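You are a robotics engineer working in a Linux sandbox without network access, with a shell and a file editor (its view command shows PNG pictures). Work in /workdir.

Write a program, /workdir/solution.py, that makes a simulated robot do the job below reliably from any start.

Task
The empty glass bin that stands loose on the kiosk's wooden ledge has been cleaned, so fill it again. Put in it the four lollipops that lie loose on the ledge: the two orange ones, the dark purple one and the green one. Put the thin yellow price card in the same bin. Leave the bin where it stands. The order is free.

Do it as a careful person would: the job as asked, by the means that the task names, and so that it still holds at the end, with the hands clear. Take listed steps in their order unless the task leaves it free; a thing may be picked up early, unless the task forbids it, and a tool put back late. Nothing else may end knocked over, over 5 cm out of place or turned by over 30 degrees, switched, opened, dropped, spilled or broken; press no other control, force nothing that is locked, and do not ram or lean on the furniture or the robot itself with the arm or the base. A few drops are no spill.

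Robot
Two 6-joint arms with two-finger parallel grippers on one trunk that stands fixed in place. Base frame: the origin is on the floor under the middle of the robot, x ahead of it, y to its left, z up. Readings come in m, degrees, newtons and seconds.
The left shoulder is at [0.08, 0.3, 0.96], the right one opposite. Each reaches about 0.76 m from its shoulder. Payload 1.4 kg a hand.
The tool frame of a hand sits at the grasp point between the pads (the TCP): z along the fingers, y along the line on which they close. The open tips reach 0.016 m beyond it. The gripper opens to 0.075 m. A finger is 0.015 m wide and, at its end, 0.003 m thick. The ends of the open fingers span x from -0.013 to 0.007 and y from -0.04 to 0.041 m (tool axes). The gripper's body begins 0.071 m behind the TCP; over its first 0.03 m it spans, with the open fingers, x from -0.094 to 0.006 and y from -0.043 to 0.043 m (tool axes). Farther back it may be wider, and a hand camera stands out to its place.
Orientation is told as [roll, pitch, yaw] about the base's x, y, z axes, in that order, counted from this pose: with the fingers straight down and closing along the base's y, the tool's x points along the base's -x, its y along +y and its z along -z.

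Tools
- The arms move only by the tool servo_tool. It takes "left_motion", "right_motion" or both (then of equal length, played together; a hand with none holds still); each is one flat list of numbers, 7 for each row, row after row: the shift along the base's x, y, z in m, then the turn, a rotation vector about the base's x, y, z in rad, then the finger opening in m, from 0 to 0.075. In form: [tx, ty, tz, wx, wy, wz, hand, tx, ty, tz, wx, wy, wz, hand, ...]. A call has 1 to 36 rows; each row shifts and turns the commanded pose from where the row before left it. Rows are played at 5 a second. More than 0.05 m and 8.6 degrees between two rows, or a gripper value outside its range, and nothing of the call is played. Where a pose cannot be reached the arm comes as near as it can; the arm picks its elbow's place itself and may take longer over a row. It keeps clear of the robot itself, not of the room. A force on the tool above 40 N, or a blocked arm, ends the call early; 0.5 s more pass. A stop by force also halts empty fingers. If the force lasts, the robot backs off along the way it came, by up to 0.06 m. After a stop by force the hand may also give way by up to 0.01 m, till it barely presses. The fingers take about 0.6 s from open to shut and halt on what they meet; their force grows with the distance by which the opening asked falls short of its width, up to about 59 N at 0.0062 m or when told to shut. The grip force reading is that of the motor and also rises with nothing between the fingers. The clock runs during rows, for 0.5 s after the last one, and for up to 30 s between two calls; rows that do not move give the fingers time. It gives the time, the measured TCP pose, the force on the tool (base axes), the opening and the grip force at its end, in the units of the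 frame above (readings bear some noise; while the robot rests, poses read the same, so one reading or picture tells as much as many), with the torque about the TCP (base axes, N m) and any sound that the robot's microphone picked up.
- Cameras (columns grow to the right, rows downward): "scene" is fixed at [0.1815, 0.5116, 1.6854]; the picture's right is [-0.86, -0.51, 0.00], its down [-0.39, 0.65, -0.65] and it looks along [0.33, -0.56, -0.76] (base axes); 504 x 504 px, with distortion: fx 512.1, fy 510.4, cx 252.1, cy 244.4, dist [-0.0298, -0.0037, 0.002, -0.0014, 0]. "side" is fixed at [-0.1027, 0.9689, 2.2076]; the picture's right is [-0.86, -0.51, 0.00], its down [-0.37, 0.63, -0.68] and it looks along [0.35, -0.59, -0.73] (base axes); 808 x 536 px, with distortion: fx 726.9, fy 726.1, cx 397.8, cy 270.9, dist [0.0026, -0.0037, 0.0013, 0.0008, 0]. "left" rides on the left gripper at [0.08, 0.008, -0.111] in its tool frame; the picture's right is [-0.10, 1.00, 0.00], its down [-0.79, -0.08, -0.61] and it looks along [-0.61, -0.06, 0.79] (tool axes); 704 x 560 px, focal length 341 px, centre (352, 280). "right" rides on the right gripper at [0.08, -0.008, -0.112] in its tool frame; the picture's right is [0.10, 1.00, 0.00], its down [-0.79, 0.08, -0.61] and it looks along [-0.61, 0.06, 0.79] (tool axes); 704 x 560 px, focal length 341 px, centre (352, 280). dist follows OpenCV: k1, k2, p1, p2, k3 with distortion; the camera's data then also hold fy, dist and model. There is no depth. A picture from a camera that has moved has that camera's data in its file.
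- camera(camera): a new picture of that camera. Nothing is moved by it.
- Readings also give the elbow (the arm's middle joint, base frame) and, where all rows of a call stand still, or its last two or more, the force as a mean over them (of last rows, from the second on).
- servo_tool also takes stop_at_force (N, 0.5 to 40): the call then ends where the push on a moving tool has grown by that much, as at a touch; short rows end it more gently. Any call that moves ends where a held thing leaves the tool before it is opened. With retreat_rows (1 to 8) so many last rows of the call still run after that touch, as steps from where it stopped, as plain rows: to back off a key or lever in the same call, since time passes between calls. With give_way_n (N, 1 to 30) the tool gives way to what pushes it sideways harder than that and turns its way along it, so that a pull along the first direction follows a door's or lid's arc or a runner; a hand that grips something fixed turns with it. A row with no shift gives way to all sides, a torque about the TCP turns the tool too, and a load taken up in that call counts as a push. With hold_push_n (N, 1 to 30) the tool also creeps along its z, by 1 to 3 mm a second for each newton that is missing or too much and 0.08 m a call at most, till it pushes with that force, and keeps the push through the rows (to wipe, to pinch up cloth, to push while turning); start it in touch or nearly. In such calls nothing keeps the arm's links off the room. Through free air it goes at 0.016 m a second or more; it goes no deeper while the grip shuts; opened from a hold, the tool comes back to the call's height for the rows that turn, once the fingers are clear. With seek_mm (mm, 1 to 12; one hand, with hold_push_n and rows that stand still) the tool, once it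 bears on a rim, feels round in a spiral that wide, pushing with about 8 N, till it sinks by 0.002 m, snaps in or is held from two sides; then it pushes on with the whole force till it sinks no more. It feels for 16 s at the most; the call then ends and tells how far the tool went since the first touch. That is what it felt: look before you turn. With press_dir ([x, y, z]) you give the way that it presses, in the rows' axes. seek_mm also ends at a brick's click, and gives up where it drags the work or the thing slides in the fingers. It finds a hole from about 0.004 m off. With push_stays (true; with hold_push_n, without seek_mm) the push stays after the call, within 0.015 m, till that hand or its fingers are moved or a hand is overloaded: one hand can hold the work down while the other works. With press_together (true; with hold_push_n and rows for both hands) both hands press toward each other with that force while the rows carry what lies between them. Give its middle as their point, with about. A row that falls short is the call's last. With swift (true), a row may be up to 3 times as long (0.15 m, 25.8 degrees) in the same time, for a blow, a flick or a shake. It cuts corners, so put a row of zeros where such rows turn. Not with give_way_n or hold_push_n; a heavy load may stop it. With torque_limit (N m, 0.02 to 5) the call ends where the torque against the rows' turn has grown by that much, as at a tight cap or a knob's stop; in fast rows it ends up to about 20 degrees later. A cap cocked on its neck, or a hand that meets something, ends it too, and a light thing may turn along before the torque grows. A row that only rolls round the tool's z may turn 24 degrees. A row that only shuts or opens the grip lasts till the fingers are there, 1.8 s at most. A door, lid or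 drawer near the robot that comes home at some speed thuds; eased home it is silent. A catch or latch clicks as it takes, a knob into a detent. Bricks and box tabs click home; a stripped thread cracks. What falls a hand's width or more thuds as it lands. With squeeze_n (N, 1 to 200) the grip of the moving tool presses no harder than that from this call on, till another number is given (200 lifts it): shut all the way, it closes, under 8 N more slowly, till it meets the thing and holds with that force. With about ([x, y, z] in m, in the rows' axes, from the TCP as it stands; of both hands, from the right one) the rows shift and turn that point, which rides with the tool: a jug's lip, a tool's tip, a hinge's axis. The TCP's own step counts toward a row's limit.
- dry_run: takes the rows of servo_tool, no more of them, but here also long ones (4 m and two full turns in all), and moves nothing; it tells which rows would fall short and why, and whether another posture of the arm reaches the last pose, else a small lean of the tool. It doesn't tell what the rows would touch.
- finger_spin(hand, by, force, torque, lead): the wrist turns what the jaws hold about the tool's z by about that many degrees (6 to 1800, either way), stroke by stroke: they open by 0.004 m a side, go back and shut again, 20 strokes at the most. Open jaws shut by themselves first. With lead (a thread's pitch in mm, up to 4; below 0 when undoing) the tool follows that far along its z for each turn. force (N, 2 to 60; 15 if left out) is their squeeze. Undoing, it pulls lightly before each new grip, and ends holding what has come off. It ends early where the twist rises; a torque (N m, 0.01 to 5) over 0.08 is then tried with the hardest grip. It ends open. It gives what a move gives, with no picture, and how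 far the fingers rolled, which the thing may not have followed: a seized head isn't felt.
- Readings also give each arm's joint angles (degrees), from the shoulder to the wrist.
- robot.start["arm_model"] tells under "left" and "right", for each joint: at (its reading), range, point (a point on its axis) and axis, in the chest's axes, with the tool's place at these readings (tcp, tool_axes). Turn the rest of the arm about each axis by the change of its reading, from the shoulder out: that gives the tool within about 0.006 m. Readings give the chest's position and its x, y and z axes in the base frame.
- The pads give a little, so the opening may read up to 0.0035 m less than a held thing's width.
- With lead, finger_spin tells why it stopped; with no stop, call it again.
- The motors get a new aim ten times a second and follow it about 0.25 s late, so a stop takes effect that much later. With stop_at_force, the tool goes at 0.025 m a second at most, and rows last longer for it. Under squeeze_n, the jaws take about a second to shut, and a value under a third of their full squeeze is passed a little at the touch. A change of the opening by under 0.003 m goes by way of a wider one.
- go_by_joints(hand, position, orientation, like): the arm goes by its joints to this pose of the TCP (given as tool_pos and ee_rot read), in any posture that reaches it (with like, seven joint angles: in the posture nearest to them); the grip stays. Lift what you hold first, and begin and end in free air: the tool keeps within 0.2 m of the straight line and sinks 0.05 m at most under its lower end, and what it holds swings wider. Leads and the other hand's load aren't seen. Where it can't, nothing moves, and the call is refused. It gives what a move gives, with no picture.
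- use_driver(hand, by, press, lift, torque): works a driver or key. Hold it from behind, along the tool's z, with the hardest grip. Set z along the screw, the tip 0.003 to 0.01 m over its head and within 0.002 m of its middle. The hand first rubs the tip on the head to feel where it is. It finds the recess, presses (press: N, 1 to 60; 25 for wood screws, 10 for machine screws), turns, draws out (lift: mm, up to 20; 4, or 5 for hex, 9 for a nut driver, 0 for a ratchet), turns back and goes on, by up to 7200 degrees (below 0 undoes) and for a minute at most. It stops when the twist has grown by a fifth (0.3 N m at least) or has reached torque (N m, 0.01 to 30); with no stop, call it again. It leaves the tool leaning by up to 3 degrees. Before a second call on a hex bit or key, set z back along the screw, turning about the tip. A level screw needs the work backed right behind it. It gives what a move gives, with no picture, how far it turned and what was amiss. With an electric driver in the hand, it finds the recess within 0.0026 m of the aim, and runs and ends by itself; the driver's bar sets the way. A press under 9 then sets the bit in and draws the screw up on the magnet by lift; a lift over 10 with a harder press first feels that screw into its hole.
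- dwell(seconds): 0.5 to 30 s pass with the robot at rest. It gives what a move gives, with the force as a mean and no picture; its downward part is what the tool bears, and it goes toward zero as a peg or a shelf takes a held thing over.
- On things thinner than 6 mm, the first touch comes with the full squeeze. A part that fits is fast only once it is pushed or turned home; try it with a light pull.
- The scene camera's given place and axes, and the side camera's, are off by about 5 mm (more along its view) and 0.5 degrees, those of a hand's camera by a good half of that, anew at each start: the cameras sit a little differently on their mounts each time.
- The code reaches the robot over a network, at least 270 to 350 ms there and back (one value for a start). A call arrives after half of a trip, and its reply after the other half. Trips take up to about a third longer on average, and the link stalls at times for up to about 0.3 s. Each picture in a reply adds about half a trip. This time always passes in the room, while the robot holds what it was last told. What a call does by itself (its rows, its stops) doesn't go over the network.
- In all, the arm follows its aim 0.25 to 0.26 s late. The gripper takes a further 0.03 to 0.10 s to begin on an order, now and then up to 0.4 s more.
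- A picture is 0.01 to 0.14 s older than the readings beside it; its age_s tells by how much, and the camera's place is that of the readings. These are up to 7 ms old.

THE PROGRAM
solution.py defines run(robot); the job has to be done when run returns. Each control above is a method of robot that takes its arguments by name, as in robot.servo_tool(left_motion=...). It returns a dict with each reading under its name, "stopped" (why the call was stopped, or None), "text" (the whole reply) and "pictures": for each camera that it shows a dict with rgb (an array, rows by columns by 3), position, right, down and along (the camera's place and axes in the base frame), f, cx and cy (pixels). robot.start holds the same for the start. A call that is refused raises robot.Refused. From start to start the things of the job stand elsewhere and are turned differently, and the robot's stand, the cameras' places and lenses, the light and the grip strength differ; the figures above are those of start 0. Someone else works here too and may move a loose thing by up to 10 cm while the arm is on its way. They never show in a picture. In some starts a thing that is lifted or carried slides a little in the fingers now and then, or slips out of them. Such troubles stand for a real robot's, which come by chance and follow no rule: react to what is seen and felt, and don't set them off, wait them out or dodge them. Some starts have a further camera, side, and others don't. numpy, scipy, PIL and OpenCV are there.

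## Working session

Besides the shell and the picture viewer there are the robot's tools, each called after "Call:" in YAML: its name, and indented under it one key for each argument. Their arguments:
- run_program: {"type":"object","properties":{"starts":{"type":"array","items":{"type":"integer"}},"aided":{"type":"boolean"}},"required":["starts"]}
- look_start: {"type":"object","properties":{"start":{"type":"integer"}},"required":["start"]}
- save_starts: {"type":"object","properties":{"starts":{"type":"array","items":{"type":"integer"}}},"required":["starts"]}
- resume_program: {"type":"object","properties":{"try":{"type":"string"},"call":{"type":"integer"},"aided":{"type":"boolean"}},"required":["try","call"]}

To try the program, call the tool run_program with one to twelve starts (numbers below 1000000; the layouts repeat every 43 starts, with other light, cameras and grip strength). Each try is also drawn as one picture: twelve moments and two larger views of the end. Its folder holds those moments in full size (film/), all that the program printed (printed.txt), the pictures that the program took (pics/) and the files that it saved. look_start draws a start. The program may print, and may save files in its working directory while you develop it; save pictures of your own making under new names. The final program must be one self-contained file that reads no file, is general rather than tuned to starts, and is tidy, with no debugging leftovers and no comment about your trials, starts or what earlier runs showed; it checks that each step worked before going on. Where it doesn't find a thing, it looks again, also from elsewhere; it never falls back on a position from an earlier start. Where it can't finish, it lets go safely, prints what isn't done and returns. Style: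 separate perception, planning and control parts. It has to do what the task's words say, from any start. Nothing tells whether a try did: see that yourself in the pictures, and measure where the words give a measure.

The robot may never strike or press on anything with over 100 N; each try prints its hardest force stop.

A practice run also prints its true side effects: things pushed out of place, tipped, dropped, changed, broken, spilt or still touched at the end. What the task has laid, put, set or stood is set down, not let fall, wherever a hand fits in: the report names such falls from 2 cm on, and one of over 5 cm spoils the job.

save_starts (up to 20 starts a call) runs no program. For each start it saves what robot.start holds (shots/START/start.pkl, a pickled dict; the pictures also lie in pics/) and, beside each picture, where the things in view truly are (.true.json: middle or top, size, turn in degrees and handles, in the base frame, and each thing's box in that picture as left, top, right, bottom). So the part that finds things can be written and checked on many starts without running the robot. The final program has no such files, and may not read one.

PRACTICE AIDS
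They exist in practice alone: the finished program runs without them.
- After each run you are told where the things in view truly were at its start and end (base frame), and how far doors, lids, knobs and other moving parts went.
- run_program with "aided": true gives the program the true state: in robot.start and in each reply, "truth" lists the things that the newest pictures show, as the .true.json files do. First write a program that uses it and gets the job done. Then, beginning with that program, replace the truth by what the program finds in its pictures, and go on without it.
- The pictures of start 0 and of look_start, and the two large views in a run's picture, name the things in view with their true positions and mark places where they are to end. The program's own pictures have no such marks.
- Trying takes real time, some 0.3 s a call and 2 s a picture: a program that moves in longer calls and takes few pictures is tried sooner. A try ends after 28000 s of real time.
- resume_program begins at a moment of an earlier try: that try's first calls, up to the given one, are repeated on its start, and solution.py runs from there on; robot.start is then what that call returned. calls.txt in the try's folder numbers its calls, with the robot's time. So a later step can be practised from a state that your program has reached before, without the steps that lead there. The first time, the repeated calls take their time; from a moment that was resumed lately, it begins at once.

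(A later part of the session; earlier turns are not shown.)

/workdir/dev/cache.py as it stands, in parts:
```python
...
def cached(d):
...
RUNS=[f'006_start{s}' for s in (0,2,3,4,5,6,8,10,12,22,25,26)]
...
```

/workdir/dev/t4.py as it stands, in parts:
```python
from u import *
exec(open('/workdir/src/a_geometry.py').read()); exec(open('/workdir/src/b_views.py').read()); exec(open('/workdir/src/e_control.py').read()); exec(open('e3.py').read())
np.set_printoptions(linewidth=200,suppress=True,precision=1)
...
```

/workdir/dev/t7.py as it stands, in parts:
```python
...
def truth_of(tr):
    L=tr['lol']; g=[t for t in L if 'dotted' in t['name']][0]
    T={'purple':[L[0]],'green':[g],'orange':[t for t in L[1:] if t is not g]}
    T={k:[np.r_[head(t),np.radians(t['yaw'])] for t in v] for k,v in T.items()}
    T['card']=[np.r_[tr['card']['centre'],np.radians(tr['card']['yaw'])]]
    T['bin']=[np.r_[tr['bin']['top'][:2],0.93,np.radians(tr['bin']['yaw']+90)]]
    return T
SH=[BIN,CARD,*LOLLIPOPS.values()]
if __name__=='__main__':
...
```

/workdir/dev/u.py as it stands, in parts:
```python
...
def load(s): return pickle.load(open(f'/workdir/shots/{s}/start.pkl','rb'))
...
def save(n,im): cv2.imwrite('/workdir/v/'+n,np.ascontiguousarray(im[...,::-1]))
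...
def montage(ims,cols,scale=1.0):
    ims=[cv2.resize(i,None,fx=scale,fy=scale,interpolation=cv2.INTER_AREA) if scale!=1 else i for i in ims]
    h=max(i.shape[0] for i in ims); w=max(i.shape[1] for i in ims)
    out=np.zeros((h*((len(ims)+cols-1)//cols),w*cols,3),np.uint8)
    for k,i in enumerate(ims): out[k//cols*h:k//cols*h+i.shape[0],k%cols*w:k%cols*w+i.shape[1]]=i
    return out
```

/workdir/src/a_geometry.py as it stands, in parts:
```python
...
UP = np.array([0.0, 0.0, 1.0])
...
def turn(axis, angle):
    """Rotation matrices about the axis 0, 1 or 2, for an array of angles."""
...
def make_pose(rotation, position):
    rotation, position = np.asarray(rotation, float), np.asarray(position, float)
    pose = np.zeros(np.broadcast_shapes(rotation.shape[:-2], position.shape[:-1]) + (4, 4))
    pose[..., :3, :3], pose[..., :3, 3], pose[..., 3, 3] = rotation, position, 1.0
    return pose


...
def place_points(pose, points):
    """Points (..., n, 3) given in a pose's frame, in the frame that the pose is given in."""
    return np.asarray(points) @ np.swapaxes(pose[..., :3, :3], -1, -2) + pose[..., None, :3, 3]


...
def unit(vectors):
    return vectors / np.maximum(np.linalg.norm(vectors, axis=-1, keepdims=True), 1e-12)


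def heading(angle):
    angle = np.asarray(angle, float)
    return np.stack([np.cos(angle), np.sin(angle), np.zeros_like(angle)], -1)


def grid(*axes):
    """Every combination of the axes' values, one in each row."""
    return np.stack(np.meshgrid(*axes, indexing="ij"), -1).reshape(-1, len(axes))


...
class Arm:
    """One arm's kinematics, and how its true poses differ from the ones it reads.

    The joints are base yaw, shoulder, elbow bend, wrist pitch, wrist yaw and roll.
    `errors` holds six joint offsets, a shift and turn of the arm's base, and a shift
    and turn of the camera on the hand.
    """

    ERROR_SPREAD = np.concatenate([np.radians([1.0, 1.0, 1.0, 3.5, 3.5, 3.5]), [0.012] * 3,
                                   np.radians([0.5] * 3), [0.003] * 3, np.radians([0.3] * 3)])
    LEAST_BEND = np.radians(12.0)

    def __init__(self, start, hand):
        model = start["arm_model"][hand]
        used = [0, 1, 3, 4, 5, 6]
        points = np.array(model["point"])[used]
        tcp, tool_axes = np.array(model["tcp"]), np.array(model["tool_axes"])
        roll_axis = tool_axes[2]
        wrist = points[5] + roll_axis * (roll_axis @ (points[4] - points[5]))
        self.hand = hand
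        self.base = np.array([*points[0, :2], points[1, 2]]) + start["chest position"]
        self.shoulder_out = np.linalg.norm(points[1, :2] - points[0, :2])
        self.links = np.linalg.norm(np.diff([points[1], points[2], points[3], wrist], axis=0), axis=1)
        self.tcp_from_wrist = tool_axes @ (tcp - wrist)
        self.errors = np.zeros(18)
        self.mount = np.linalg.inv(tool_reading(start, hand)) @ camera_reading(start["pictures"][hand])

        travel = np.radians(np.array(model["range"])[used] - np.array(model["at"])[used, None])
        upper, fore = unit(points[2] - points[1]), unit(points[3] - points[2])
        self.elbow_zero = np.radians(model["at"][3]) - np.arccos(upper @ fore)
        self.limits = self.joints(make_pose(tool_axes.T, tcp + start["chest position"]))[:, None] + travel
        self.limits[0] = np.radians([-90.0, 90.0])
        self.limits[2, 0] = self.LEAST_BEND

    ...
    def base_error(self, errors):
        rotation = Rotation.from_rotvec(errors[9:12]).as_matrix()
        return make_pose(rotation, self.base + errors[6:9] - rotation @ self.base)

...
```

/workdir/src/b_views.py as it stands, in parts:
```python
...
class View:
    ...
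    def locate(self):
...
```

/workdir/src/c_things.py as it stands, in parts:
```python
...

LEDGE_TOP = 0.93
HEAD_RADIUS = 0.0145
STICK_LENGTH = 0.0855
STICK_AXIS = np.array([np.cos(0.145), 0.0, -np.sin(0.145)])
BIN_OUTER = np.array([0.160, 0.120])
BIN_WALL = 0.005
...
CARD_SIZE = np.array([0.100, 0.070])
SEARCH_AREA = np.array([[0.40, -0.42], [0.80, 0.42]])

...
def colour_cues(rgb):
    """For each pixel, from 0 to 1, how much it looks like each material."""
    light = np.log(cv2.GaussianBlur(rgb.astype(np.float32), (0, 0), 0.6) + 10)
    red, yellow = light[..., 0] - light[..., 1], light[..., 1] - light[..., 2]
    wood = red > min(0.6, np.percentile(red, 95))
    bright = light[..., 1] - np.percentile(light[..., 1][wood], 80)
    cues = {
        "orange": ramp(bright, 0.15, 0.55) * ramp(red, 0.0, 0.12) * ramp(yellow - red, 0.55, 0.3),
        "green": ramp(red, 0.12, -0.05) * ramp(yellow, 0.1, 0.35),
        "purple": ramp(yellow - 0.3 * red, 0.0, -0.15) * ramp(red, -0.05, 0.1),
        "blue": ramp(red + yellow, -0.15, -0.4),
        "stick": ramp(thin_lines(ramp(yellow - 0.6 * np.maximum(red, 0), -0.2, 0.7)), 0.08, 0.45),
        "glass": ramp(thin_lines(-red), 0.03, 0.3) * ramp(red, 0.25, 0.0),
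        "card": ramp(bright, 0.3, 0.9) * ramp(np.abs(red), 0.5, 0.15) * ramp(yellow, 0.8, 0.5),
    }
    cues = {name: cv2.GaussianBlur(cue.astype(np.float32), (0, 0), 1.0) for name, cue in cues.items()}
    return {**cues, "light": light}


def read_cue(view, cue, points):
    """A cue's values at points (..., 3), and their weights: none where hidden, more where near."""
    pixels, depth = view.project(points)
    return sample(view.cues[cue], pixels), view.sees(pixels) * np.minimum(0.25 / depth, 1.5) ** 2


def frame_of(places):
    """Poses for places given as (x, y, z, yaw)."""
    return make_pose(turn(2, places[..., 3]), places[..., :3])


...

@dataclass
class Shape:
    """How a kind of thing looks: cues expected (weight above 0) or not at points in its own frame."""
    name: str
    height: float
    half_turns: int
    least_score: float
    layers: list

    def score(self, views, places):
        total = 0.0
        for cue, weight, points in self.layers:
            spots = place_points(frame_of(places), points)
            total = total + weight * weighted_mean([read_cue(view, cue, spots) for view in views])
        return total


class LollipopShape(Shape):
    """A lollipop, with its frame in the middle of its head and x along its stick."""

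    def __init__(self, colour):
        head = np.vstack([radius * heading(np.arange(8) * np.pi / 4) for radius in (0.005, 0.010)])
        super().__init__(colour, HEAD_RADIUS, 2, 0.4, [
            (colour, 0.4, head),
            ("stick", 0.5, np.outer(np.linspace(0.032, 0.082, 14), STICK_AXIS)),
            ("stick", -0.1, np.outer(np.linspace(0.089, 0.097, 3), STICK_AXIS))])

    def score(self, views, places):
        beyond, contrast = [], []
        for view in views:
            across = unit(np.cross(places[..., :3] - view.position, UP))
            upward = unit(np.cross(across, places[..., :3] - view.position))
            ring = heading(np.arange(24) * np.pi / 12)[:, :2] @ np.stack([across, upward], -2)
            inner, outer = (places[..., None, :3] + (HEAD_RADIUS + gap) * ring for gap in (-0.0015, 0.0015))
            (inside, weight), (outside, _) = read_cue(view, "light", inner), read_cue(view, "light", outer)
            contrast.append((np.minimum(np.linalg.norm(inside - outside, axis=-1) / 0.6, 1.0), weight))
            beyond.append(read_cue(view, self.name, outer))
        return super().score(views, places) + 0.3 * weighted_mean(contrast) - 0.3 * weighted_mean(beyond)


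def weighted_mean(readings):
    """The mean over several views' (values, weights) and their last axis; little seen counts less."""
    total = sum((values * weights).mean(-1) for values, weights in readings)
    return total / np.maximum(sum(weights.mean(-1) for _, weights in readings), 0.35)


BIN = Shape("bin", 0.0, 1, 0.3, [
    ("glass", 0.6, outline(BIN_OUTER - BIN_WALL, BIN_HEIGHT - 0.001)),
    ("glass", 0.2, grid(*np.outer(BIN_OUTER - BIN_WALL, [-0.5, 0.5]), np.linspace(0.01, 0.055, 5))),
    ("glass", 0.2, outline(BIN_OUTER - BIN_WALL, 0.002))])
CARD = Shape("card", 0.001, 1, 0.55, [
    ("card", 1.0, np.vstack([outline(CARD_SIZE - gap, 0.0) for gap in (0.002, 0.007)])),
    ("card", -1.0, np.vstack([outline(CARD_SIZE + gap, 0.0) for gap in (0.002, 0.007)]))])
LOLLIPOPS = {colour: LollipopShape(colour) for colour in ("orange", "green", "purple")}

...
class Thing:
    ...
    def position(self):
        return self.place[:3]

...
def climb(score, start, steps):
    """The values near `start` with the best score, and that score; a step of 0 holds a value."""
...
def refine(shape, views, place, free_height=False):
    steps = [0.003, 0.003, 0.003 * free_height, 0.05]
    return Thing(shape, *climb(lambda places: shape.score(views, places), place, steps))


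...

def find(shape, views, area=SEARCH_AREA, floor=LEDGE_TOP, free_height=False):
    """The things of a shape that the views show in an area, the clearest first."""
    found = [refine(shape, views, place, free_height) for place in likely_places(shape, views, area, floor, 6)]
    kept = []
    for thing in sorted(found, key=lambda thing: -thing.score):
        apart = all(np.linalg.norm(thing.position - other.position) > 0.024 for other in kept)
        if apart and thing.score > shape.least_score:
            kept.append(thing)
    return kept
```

View /workdir/v/m.png

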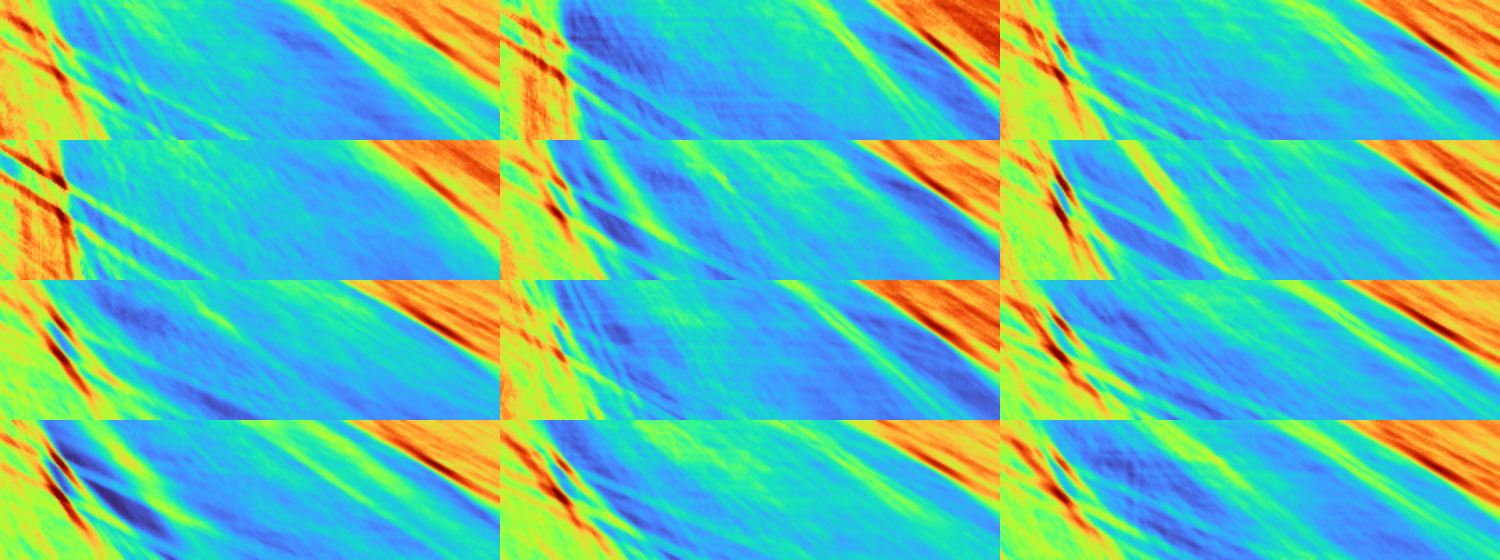

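```bash
cd /workdir && python3 - <<'E'
s=open('src/a_geometry.py').read()
s=s.replace('''        self.errors = np.zeros(18)
''','''        self.errors, self.levelling = np.zeros(18), np.eye(4)
''')
s=s.replace("return make_pose(rotation, self.base + errors[6:9] - rotation @ self.base)","return self.levelling @ make_pose(rotation, self.base + errors[6:9] - rotation @ self.base)")
s=s.replace('''    and turn of the camera on the hand.
''','''    and turn of the camera on the hand. `levelling` squares the true poses with the ledge.
''')
open('src/a_geometry.py','w').write(s)
s=open('src/c_things.py').read()
s=s.replace('''    def score(self, views, places):
        total = 0.0
        for cue, weight, points in self.layers:
            spots = place_points(frame_of(places), points)
''','''    def score(self, views, frames):
        total = 0.0
        for cue, weight, points in self.layers:
            spots = place_points(frames, points)
''')
a=s.index("    def score(self, views, places):\n        beyond"); b=s.index("def weighted_mean")
s=s[:a]+'''    def score(self, views, frames):
        heads, beyond, contrast = frames[..., None, :3, 3], [], []
        for view in views:
            across = unit(np.cross(heads - view.position, UP))
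            upward = unit(np.cross(across, heads - view.position))
            ring = heading(np.arange(24) * np.pi / 12)[:, :2] @ np.concatenate([across, upward], -2)
            contrast.append(read_contrast(view, heads + HEAD_RADIUS * ring, 0.0015 * ring, 0.6))
            beyond.append(read_cue(view, self.name, heads + (HEAD_RADIUS + 0.0015) * ring))
        return super().score(views, frames) + 0.3 * weighted_mean(contrast) - 0.3 * weighted_mean(beyond)


'''+s[b:]
s=s.replace('''def frame_of(places):''','''def read_contrast(view, points, across, full):
    """How much the colour changes from one side of the points to the other, with weights."""
    (one, weights), (other, too) = (read_cue(view, "light", points + side * across) for side in (1, -1))
    return np.minimum(np.linalg.norm(one - other, axis=-1) / full, 1.0), np.minimum(weights, too)


def frame_of(places):''')
s=s.replace("lambda places: shape.score(views, places), place","lambda places: shape.score(views, frame_of(places)), place")
s=s.replace("LEDGE_TOP = 0.93\n","LEDGE_TOP = 0.93\nLEDGE_DEPTH = 0.189\nLEDGE_THICKNESS = 0.018\nLEDGE_FREE_LENGTH = 0.61\n")
s+='''

@dataclass
class Ledge:
    """The ledge's front edge (x) and the side of the carton that ends its free part on the right (y)."""
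    front: float
    right_end: float

    @property
    def area(self):
        return np.array([[self.front - 0.01, self.right_end],
                         [self.front + LEDGE_DEPTH + 0.01, self.right_end + LEDGE_FREE_LENGTH]])


def level_on(bin_, views):
    """The small shift and turn after which the bin stands upright on a ledge at LEDGE_TOP."""
    def leaning(values):
        return make_pose(turn(0, values[..., 4]) @ turn(1, values[..., 5]) @ turn(2, values[..., 3]), values[..., :3])

    best = climb(lambda values: BIN.score(views, leaning(values)), [*bin_.place, 0, 0], [0.001] * 3 + [0.01] * 3)[0]
    return frame_of(np.array([best[0], best[1], LEDGE_TOP, best[3]])) @ np.linalg.inv(leaning(best))


def find_front_edge(views):
    """The x and yaw of the ledge's front, from its three long edges and the plain wood between them."""
    lines = [(0.0, 0.0, 1.0), (0.0, -LEDGE_THICKNESS, 1.0), (LEDGE_DEPTH, 0.0, 1.0),
             (0.0, -LEDGE_THICKNESS / 2, -1.0), (0.008, 0.0, -1.0), (LEDGE_DEPTH - 0.008, 0.0, -1.0)]

    def score(values):
        frames = make_pose(turn(2, values[:, 1]), values[:, :1] * [1.0, 0.0, 0.0] + LEDGE_TOP * UP)
        total = 0.0
        for behind, height, weight in lines:
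            points = place_points(frames, grid([behind], np.linspace(-0.24, 0.24, 33), [height]))
            total = total + weight * weighted_mean([read_contrast(
                view, points, 0.0012 * unit(np.cross(points - view.position, [0, 1, 0])), 0.25) for view in views])
        return total

    guesses = grid(np.arange(0.40, 0.62, 0.002), np.radians(np.arange(-3.0, 3.1, 1.0)))
    return climb(score, guesses[score(guesses).argmax()], [0.001, 0.008])[0]


def find_right_end(views, front):
    """The y of the blue carton's side."""
    ys = np.arange(-0.10, -0.42, -0.002)
    faces = grid(ys, front + np.linspace(0.03, 0.15, 13), LEDGE_TOP + np.linspace(0.015, 0.03, 4))
    faces = faces[:, [1, 0, 2]].reshape(len(ys), -1, 3)
    blue = weighted_mean([read_cue(view, "blue", faces) for view in views])
    return ys[np.argmax(blue > 0.5 * blue.max())]


def square_up(arms, views, change):
    """Moves the frame of the true poses by a small change."""
    for arm in arms.values():
        arm.levelling = change @ arm.levelling
    for view in views:
        view.locate()


def measure_ledge(arms, views, bin_):
    """Squares the true poses with the ledge and measures it."""
    square_up(arms, views, level_on(bin_, views))
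    front, yaw = find_front_edge(views)
    square_up(arms, views, frame_of(np.array([front, 0, 0, 0])) @ np.linalg.inv(frame_of(np.array([front, 0, 0, yaw]))))
    return Ledge(front, find_right_end(views, front))
'''
open('src/c_things.py','w').write(s)
E
cd dev; cat > t10.py <<'E'
exec(open('t7.py').read().split("if __name__")[0])
def levelled(d):
    st,arms,V,tr=cached(d); T=truth_of(tr); f=f'/workdir/runs/{d}/lev.pkl'
    if not os.path.exists(f):
        b=find(BIN,V[:16],np.array([[0.42,-0.2],[0.76,0.2]]),free_height=True)[0]
        L=measure_ledge(arms,V[:16],b); pickle.dump((arms['left'].levelling,L.front,L.right_end,b.position-T['bin'][0][:3]),open(f,'wb'))
    G,fr,re,off=pickle.load(open(f,'rb')); off[2]=0
    for a in arms.values(): a.levelling=G
    for v in V: v.locate()
    return st,arms,V,{k:[t+np.r_[off,0] for t in v] for k,v in T.items()},Ledge(fr,re),off
if __name__=='__main__':
  for d in RUNS:
    t0=time.time(); st,arms,V,T,L,off=levelled(d); s=''; E=[]
    o=np.round((T['orange'][0][:2]-off[:2]-[0.5345,0.1656])/0.05)*0.05
    for sh in SH:
        ls=sh.least_score; sh.least_score=0; F=find(sh,V[:16],L.area); sh.least_score=ls
        n=len(T[sh.name]); s+=f' {sh.name[:3]} '+' '.join('%.2f'%f.score for f in F[:n])+'|'+' '.join('%.2f(%.2f,%.2f)'%(f.score,*(f.position[:2]-o)) for f in F[n:n+1])
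        for t in T[sh.name]:
            f=min(F[:n],key=lambda f:np.linalg.norm(f.position-t[:3])); p=np.pi*sh.half_turns
            E.append(np.r_[(f.position-t[:3])[:2]*1e3,np.degrees((f.place[3]-t[3]+p/2)%p-p/2)])
    print(d[4:],s,'%.0fs'%(time.time()-t0)); print('    front %.4f end %.4f'%(L.front-off[0]-o[0],L.right_end-off[1]-o[1]),*E)
E
python3 t10.py
```

```text
start0  bin 0.66|0.39(0.55,0.00) car 0.70|0.43(0.54,0.30) ora 1.03 1.00|0.67(0.67,-0.08) gre 0.97|0.75(0.54,0.17) pur 0.75|0.72(0.56,0.21) 19s
    front 0.4987 end -0.2459 [-0.5 -0.6  0. ] [-0.8  0.2  0. ] [-0.4 -1.6 -0.7] [-0.5 -0.9 -1.4] [-1.9 -1.2 -1.8] [-125.3  253.8   62.3]
start2  bin 0.66|0.36(0.53,-0.01) car 0.75|0.42(0.52,0.29) ora 1.06 1.03|0.85(0.59,-0.15) gre 0.89|0.77(0.52,0.16) pur 0.84|0.77(0.52,0.16) 15s
    front 0.4987 end -0.2494 [-0.1  0.4  0. ] [-0.1  1.4  0.1] [-0.4 -0.6 -1.1] [-0.9  0.1 -1.4] [-1.7  0.3  0.6] [-0.2  0.5 -1.7]
start3  bin 0.67|0.39(0.54,-0.00) car 0.63|0.43(0.53,0.30) ora 1.01 0.97|0.69(0.59,-0.09) gre 0.86|0.76(0.53,0.17) pur 0.75|0.74(0.59,-0.09) 20s
    front 0.4988 end -0.2581 [-0.5 -0.1  0. ] [-1.6  0.5  0.5] [-0.4  0.  -1.8] [-0.5 -0.7 -1.1] [-1.7 -1.7  0.4] [-58.1 253.  -14.8]
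start4  bin 0.70|0.42(0.56,-0.02) car 0.71|0.43(0.52,0.30) ora 1.07 1.04|0.97(0.64,-0.15) gre 0.99|0.77(0.52,0.17) pur 0.81|0.62(0.64,0.35) 18s
    front 0.4994 end -0.2459 [-0.5  0.1  0.6] [0.3 1.  0. ] [-0.5 -1.6  0. ] [-1.  -0.5 -1.4] [-2.8 -0.9 -0.3] [ 0.2 -0.2 -0.7]
start5  bin 0.64|0.42(0.60,-0.01) car 0.73|0.49(0.53,0.30) ora 0.99 0.95|0.79(0.59,-0.15) gre 0.92|0.74(0.53,0.17) pur 0.81|0.74(0.53,0.17) 21s
    front 0.4981 end -0.2593 [-0.5 -1.3  0. ] [-1.8 -0.4  0. ] [-2.5 -1.8 -1.1] [-2.2 -1.5 -1.4] [-2.6 -2.3 -0.9] [-2.2 -0.4 -1.3]
start6  bin 0.64|0.39(0.60,0.05) car 0.73|0.47(0.53,0.29) ora 1.00 0.93|0.84(0.52,-0.08) gre 0.90|0.75(0.53,0.16) pur 0.91|0.75(0.53,0.16) 20s
    front 0.4994 end -0.2544 [-1.3  0.7  0.4] [-0.5  1.9  0.4] [-0.9  0.  -1.4] [-1.   0.  -1.1] [-2.2 -0.2  0. ] [-0.5  0.7  1. ]
start8  bin 0.54|0.34(0.56,0.03) car 0.63|0.42(0.53,0.30) ora 0.97 0.94|0.81(0.62,-0.15) gre 0.74|0.72(0.53,0.17) pur 0.86|0.72(0.53,0.17) 21s
    front 0.4986 end -0.2549 [-0.9 -0.5 -0.6] [-1.6 -0.   0.1] [-0.5 -1.6 -1.1] [-1.4 -1.2 -1.4] [-0.7 -0.5 -0.6] [-2.  -0.1 -2.1]
start10  bin 0.63|0.35(0.53,-0.00) car 0.71|0.46(0.52,0.29) ora 1.05 0.97|0.92(0.61,-0.22) gre 0.89|0.76(0.53,0.17) pur 0.75|0.73(0.61,-0.22) 18s
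    front 0.4986 end -0.2520 [-1.2  0.1  0. ] [-1.   0.6 -0.1] [-1.3 -0.6 -1.4] [-1.4 -0.2 -1.8] [-2.9 -0.9 -0.4] [-88.5 383.9 156.2]
start12  bin 0.65|0.39(0.55,0.03) car 0.64|0.44(0.54,0.29) ora 0.95 0.92|0.80(0.56,0.20) gre 0.89|0.72(0.54,0.16) pur 0.72|0.72(0.54,0.16) 19s
    front 0.4980 end -0.2603 [-1.6 -0.   0. ] [-2.   1.4 -0.3] [-1.9 -1.  -1.1] [-17.4 -35.5 -16.1] [-1.9  0.5  1.8] [-1.1  0.  -0.4]
start22  bin 0.52|0.34(0.61,-0.03) car 0.68|0.48(0.54,0.29) ora 1.00 0.85|0.70(0.56,-0.12) gre 0.82|0.72(0.54,0.16) pur 0.77|0.72(0.54,0.16) 24s
    front 0.4981 end -0.2576 [-0.9  0.5  0.8] [-2.2  0.9 -0.1] [-0.3  0.2 -2.5] [-0.7  0.9 -2.9] [-1.3 -0.1  2.7] [-0.7  1.3 -1.2]
start25  bin 0.65|0.38(0.53,0.05) car 0.61|0.43(0.53,0.29) ora 0.99 0.95|0.92(0.61,-0.12) gre 0.89|0.72(0.53,0.16) pur 0.72|0.69(0.54,0.20) 21s
    front 0.4986 end -0.2505 [-0.5  0.6  0.4] [-0.9  1.2 -0.4] [-0.1  0.5 -1.8] [ 0.1  0.5 -1.4] [-0.5  1.  -0.2] [-87.2 281.4 155.2]
start26  bin 0.63|0.38(0.54,0.04) car 0.66|0.45(0.53,0.30) ora 0.97 0.80|0.73(0.57,-0.09) gre 0.84|0.73(0.53,0.17) pur 0.76|0.73(0.53,0.17) 18s
    front 0.4987 end -0.2589 [-0.9 -0.5  0. ] [-1.4  0.1 -0.4] [-0.8 -1.5 -1.4] [-0.5 -1.5 -1.4] [-1.1 -0.6 -1.7] [ 0.  -0.1  0.2]
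```

```bash
cd /workdir && python3 - <<'E'
s=open('src/c_things.py').read()
s=s.replace('''    cues = {name: cv2.Gauss''','''    cues["wrapper"] = np.maximum.reduce([cues[colour] for colour in COLOURS])
    cues = {name: cv2.Gauss''')
s=s.replace("SEARCH_AREA = np.array([[0.40, -0.42], [0.80, 0.42]])",'COLOURS = ("orange", "green", "purple")\nBIN_AREA = np.array([[0.42, -0.25], [0.78, 0.25]])')
a=s.index("    def __init__(self, colour):"); b=s.index("    def score(self, views, frames):\n        heads")
s=s[:a]+'''    HEAD = np.vstack([radius * heading(np.arange(8) * np.pi / 4) for radius in (0.005, 0.010)])

    def __init__(self):
        super().__init__("lollipop", HEAD_RADIUS, 2, 0.55, [
            ("wrapper", 0.3, self.HEAD),
            ("stick", 0.55, np.outer(np.linspace(0.032, 0.082, 14), STICK_AXIS)),
            ("stick", -0.1, np.outer(np.linspace(0.089, 0.097, 3), STICK_AXIS))])

    def overlap(self, one, other):
        sticks = [place_points(thing.frame, np.outer(np.linspace(0.03, 0.085, 12), STICK_AXIS)) for thing in (one, other)]
        shared = np.mean(np.linalg.norm(sticks[0][:, None] - sticks[1], axis=-1).min(1) < 0.004)
        return shared > 0.4 or np.linalg.norm(one.position - other.position) < 0.024

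    def colour(self, views, frame):
        shares = [weighted_mean([read_cue(view, colour, place_points(frame, self.HEAD)) for view in views])
                  for colour in COLOURS]
        return shares

'''+s[b:]
s=s.replace('read_cue(view, self.name, heads','read_cue(view, "wrapper", heads')
s=s.replace('''            total = total + weight * weighted_mean([read_cue(view, cue, spots) for view in views])
        return total
''','''            total = total + weight * weighted_mean([read_cue(view, cue, spots) for view in views])
        return total

    def overlap(self, one, other):
        return np.linalg.norm(one.position - other.position) < 0.06
''')
s=s.replace('LOLLIPOPS = {colour: LollipopShape(colour) for colour in ("orange", "green", "purple")}','LOLLIPOP = LollipopShape()')
s=s.replace('''        apart = all(np.linalg.norm(thing.position - other.position) > 0.024 for other in kept)
        if apart and thing.score > shape.least_score:''','''        if thing.score > shape.least_score and not any(shape.overlap(thing, other) for other in kept):''')
s=s.replace("def find(shape, views, area=SEARCH_AREA, floor=LEDGE_TOP, free_height=False):","def find(shape, views, area, floor=LEDGE_TOP, free_height=False, tries=4):")
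s=s.replace("area, floor, 6)]","area, floor, tries)]")
open('src/c_things.py','w').write(s)
s=open('dev/t7.py').read()
s=s.replace("SH=[BIN,CARD,*LOLLIPOPS.values()]","SH=[BIN,CARD,LOLLIPOP]").replace("    return T\n","    T['lollipop']=T['orange']+T['green']+T['purple']\n    return T\n")
open('dev/t7.py','w').write(s)
E
cd dev; cat > t11.py <<'E'
exec(open('t10.py').read().split("\nif __name__")[0])
np.set_printoptions(precision=2)
LOLLIPOP.least_score=0
for d in RUNS:
    t0=time.time(); st,arms,V,T,L,off=levelled(d)
    o=np.round((T['orange'][0][:2]-off[:2]-[0.5345,0.1656])/0.05)*0.05
    F=find(LOLLIPOP,V[:16],L.area,tries=14); s=''
    for f in F[:6]:
        k=np.argmin([np.linalg.norm(f.position-t[:3]) for t in T['lollipop']]); t=T['lollipop'][k]; e=np.linalg.norm(f.position-t[:3])
        s+=' %s %.2f '%('oogp'[k] if e<0.006 else 'X(%.2f,%.2f)'%tuple(f.position[:2]-o),f.score)+(str(np.array(LOLLIPOP.colour(V[:16],f.frame))) if e<.006 else '')
    print(d[9:],s,'%.0fs'%(time.time()-t0))
E
python3 t11.py
```

```text
0  o 0.99 [0.85 0.   0.  ] o 0.96 [0.88 0.   0.  ] g 0.90 [0.   0.86 0.  ] p 0.72 [0.43 0.   0.43] X(0.69,0.16) 0.65  X(0.71,0.27) 0.56  8s
2  o 1.02 [0.85 0.01 0.  ] o 0.99 [0.9 0.  0. ] p 0.93 [0.49 0.   0.37] g 0.80 [0.01 0.86 0.  ] X(0.68,0.13) 0.57  X(0.66,0.15) 0.57  8s
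3  o 0.98 [0.8  0.01 0.  ] o 0.92 [0.82 0.01 0.  ] g 0.78 [0.  0.8 0. ] p 0.76 [0.52 0.   0.54] X(0.55,-0.26) 0.55  X(0.67,0.19) 0.53  8s
4  o 1.02 [0.89 0.   0.  ] o 0.99 [0.9 0.  0. ] p 0.96 [0.71 0.   0.19] g 0.92 [0.   0.86 0.  ] X(0.67,0.15) 0.57  X(0.65,0.35) 0.56  9s
5  o 0.96 [0.77 0.01 0.  ] o 0.91 [0.8  0.01 0.  ] g 0.84 [0.01 0.8  0.  ] p 0.84 [0.53 0.   0.46] X(0.59,0.20) 0.50  X(0.60,0.25) 0.49  8s
6  o 0.97 [0.78 0.01 0.  ] p 0.96 [0.48 0.   0.61] o 0.89 [0.79 0.01 0.  ] g 0.82 [0.01 0.82 0.  ] X(0.68,0.19) 0.57  X(0.55,-0.26) 0.56  8s
8  o 0.93 [0.8 0.  0. ] o 0.89 [0.82 0.   0.  ] p 0.85 [0.62 0.   0.64] g 0.66 [0.05 0.73 0.  ] X(0.68,-0.20) 0.49  X(0.64,-0.06) 0.47  9s
10  o 1.01 [0.89 0.01 0.  ] o 0.93 [0.88 0.   0.  ] p 0.90 [0.63 0.   0.09] g 0.80 [0.03 0.83 0.  ] X(0.67,0.20) 0.58  X(0.68,-0.18) 0.54  9s
12  o 0.90 [0.91 0.   0.  ] p 0.90 [0.75 0.01 0.11] g 0.79 [0.   0.86 0.  ] o 0.75 [0.91 0.01 0.  ] X(0.70,-0.21) 0.53  X(0.69,-0.18) 0.53  9s
22  o 0.96 [0.89 0.   0.  ] o 0.79 [0.89 0.   0.  ] p 0.77 [0.54 0.01 0.53] g 0.76 [0.14 0.64 0.  ] X(0.67,0.35) 0.54  X(0.69,-0.21) 0.52  8s
25  o 0.94 [0.91 0.   0.  ] o 0.90 [0.89 0.01 0.  ] p 0.88 [0.81 0.   0.04] g 0.79 [0.   0.81 0.  ] X(0.65,0.34) 0.56  X(0.68,-0.14) 0.48  8s
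26  o 0.93 [0.86 0.   0.  ] p 0.79 [0.53 0.   0.47] o 0.75 [0.88 0.01 0.  ] g 0.74 [0.   0.88 0.  ] X(0.68,-0.18) 0.54  X(0.68,-0.21) 0.53  10s
```

```bash
cd /workdir/dev; cat > t12.py <<'E'
exec(open('t10.py').read().split("\nif __name__")[0])
LOLLIPOP.least_score=0
def parts(views,fr):
    heads=fr[...,None,:3,3]; be=[];co=[];co2=[];be2=[]
    for view in views:
        across = unit(np.cross(heads - view.position, UP)); upward = unit(np.cross(across, heads - view.position))
        ring = heading(np.arange(24) * np.pi / 12)[:, :2] @ np.concatenate([across, upward], -2)
        co.append(read_contrast(view, heads + HEAD_RADIUS * ring, 0.0015 * ring, 0.6)); be.append(read_cue(view,'wrapper',heads+(HEAD_RADIUS+.0015)*ring))
        co2.append(read_contrast(view, heads + (HEAD_RADIUS+0.005) * ring, 0.0015 * ring, 0.6))
    m=lambda c,p: weighted_mean([read_cue(v,c,place_points(fr,p)) for v in views])
    st=np.outer(np.linspace(0.032,0.082,14),STICK_AXIS)
    return [m('wrapper',LOLLIPOP.HEAD),weighted_mean(be),weighted_mean(co),weighted_mean(co2),m('stick',st[:7]),m('stick',st[7:]),m('stick',np.vstack([st+[0,.006,0],st-[0,.006,0]]))]
D=[]
for d in RUNS:
    st,arms,V,T,L,off=levelled(d)
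    for name,vs in [('all',V[:16]),('L',V[:8]),('R',V[8:16])]+[(str(i),[V[i]]) for i in (1,2,4,9,10,12)]:
        F=find(LOLLIPOP,vs,L.area,tries=10)
        for f in F:
            k=np.argmin([np.linalg.norm(f.position-t[:3]) for t in T['lollipop']]); t=T['lollipop'][k]; e=np.linalg.norm(f.position-t[:3])
            ok=e<0.007 and np.cos(f.place[3]-t[3])>0.98
            if e>0.02 or ok: D.append((d,name,'oogp'[k] if ok else 'X',f.score,parts(vs,f.frame),f.place,e))
pickle.dump(D,open('t12.pkl','wb'))
E
time python3 t12.py; python3 - <<'E'
import pickle,numpy as np
np.set_printoptions(precision=2,suppress=True,linewidth=200)
D=pickle.load(open('/workdir/dev/t12.pkl','rb'))
for grp in (['all'],['1','2','4','9','10','12']):
  for k in 'ogpX':
    A=np.array([[d[3]]+d[4]+[d[6]*1e3] for d in D if d[1] in grp and d[2]==k and (k!='X' or d[3]>0.45)])
    print(grp[0],k,len(A),np.percentile(A,10,0),np.percentile(A,50,0),np.percentile(A,95,0))
E
```

```text
all o 24 [0.82 0.79 0.19 0.8  0.34 0.78 0.77 0.25 0.43] [0.94 0.88 0.25 0.88 0.39 0.93 0.93 0.32 1.14] [1.02 0.91 0.5  0.93 0.43 0.98 0.98 0.45 2.61]
all g 12 [0.74 0.78 0.25 0.8  0.35 0.68 0.49 0.23 1.19] [0.8  0.84 0.27 0.84 0.43 0.74 0.69 0.3  2.27] [0.91 0.88 0.31 0.89 0.51 0.91 0.86 0.49 3.5 ]
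all p 12 [0.76 0.7  0.13 0.68 0.35 0.7  0.74 0.1  0.64] [0.87 0.81 0.21 0.78 0.39 0.82 0.82 0.19 1.11] [0.96 0.91 0.29 0.82 0.54 0.96 0.95 0.48 2.09]
all X 43 [ 0.46  0.26  0.26  0.38  0.31  0.49  0.51  0.4  50.13] [ 0.5   0.45  0.37  0.53  0.41  0.59  0.65  0.49 96.81] [  0.57   0.89   0.55   0.65   0.52   0.75   0.81   0.58 180.07]
1 o 70 [0.76 0.64 0.05 0.68 0.23 0.83 0.82 0.01 0.53] [1.06 0.87 0.12 0.98 0.32 1.   0.99 0.11 1.24] [1.1  0.98 0.29 1.   0.54 1.   1.   0.48 3.51]
1 g 32 [0.7  0.69 0.09 0.64 0.23 0.73 0.58 0.01 1.48] [0.98 0.82 0.17 0.96 0.42 0.96 0.92 0.19 2.59] [1.04 0.9  0.37 0.99 0.52 1.   1.   0.54 5.68]
1 p 43 [0.7  0.55 0.07 0.53 0.21 0.76 0.72 0.01 0.4 ] [0.97 0.82 0.12 0.79 0.34 0.97 0.98 0.09 1.23] [1.04 0.95 0.27 0.92 0.57 1.   1.   0.42 3.04]
1 X 386 [ 0.51  0.09  0.06  0.29  0.21  0.45  0.54  0.27 48.17] [ 0.62  0.5   0.22  0.52  0.38  0.8   0.8   0.52 93.96] [  0.81   0.89   0.52   0.82   0.57   1.     0.99   0.79 176.94]
real	4m14.701s
user	4m7.010s
sys	0m0.687s
```

```bash
cd /workdir/dev && cat > t6.py <<'E'
exec(open('t10.py').read().split("\nif __name__")[0])
ims=[]
for d,i in (('006_start8',1),('006_start12',9),('006_start22',2)):
    st,arms,V,tr=cached(d); v=V[i]
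    def show(x): return np.repeat((x*255).astype(np.uint8)[::-1,::-1,None],3,2)
    ims+=[v.rgb[::-1,::-1],show(v.cues['stick']),show(v.cues['wrapper'])]
save('m.png',montage([i[200:] for i in ims],3,0.8))
E
python3 t6.py
```

```text
(no output)
```

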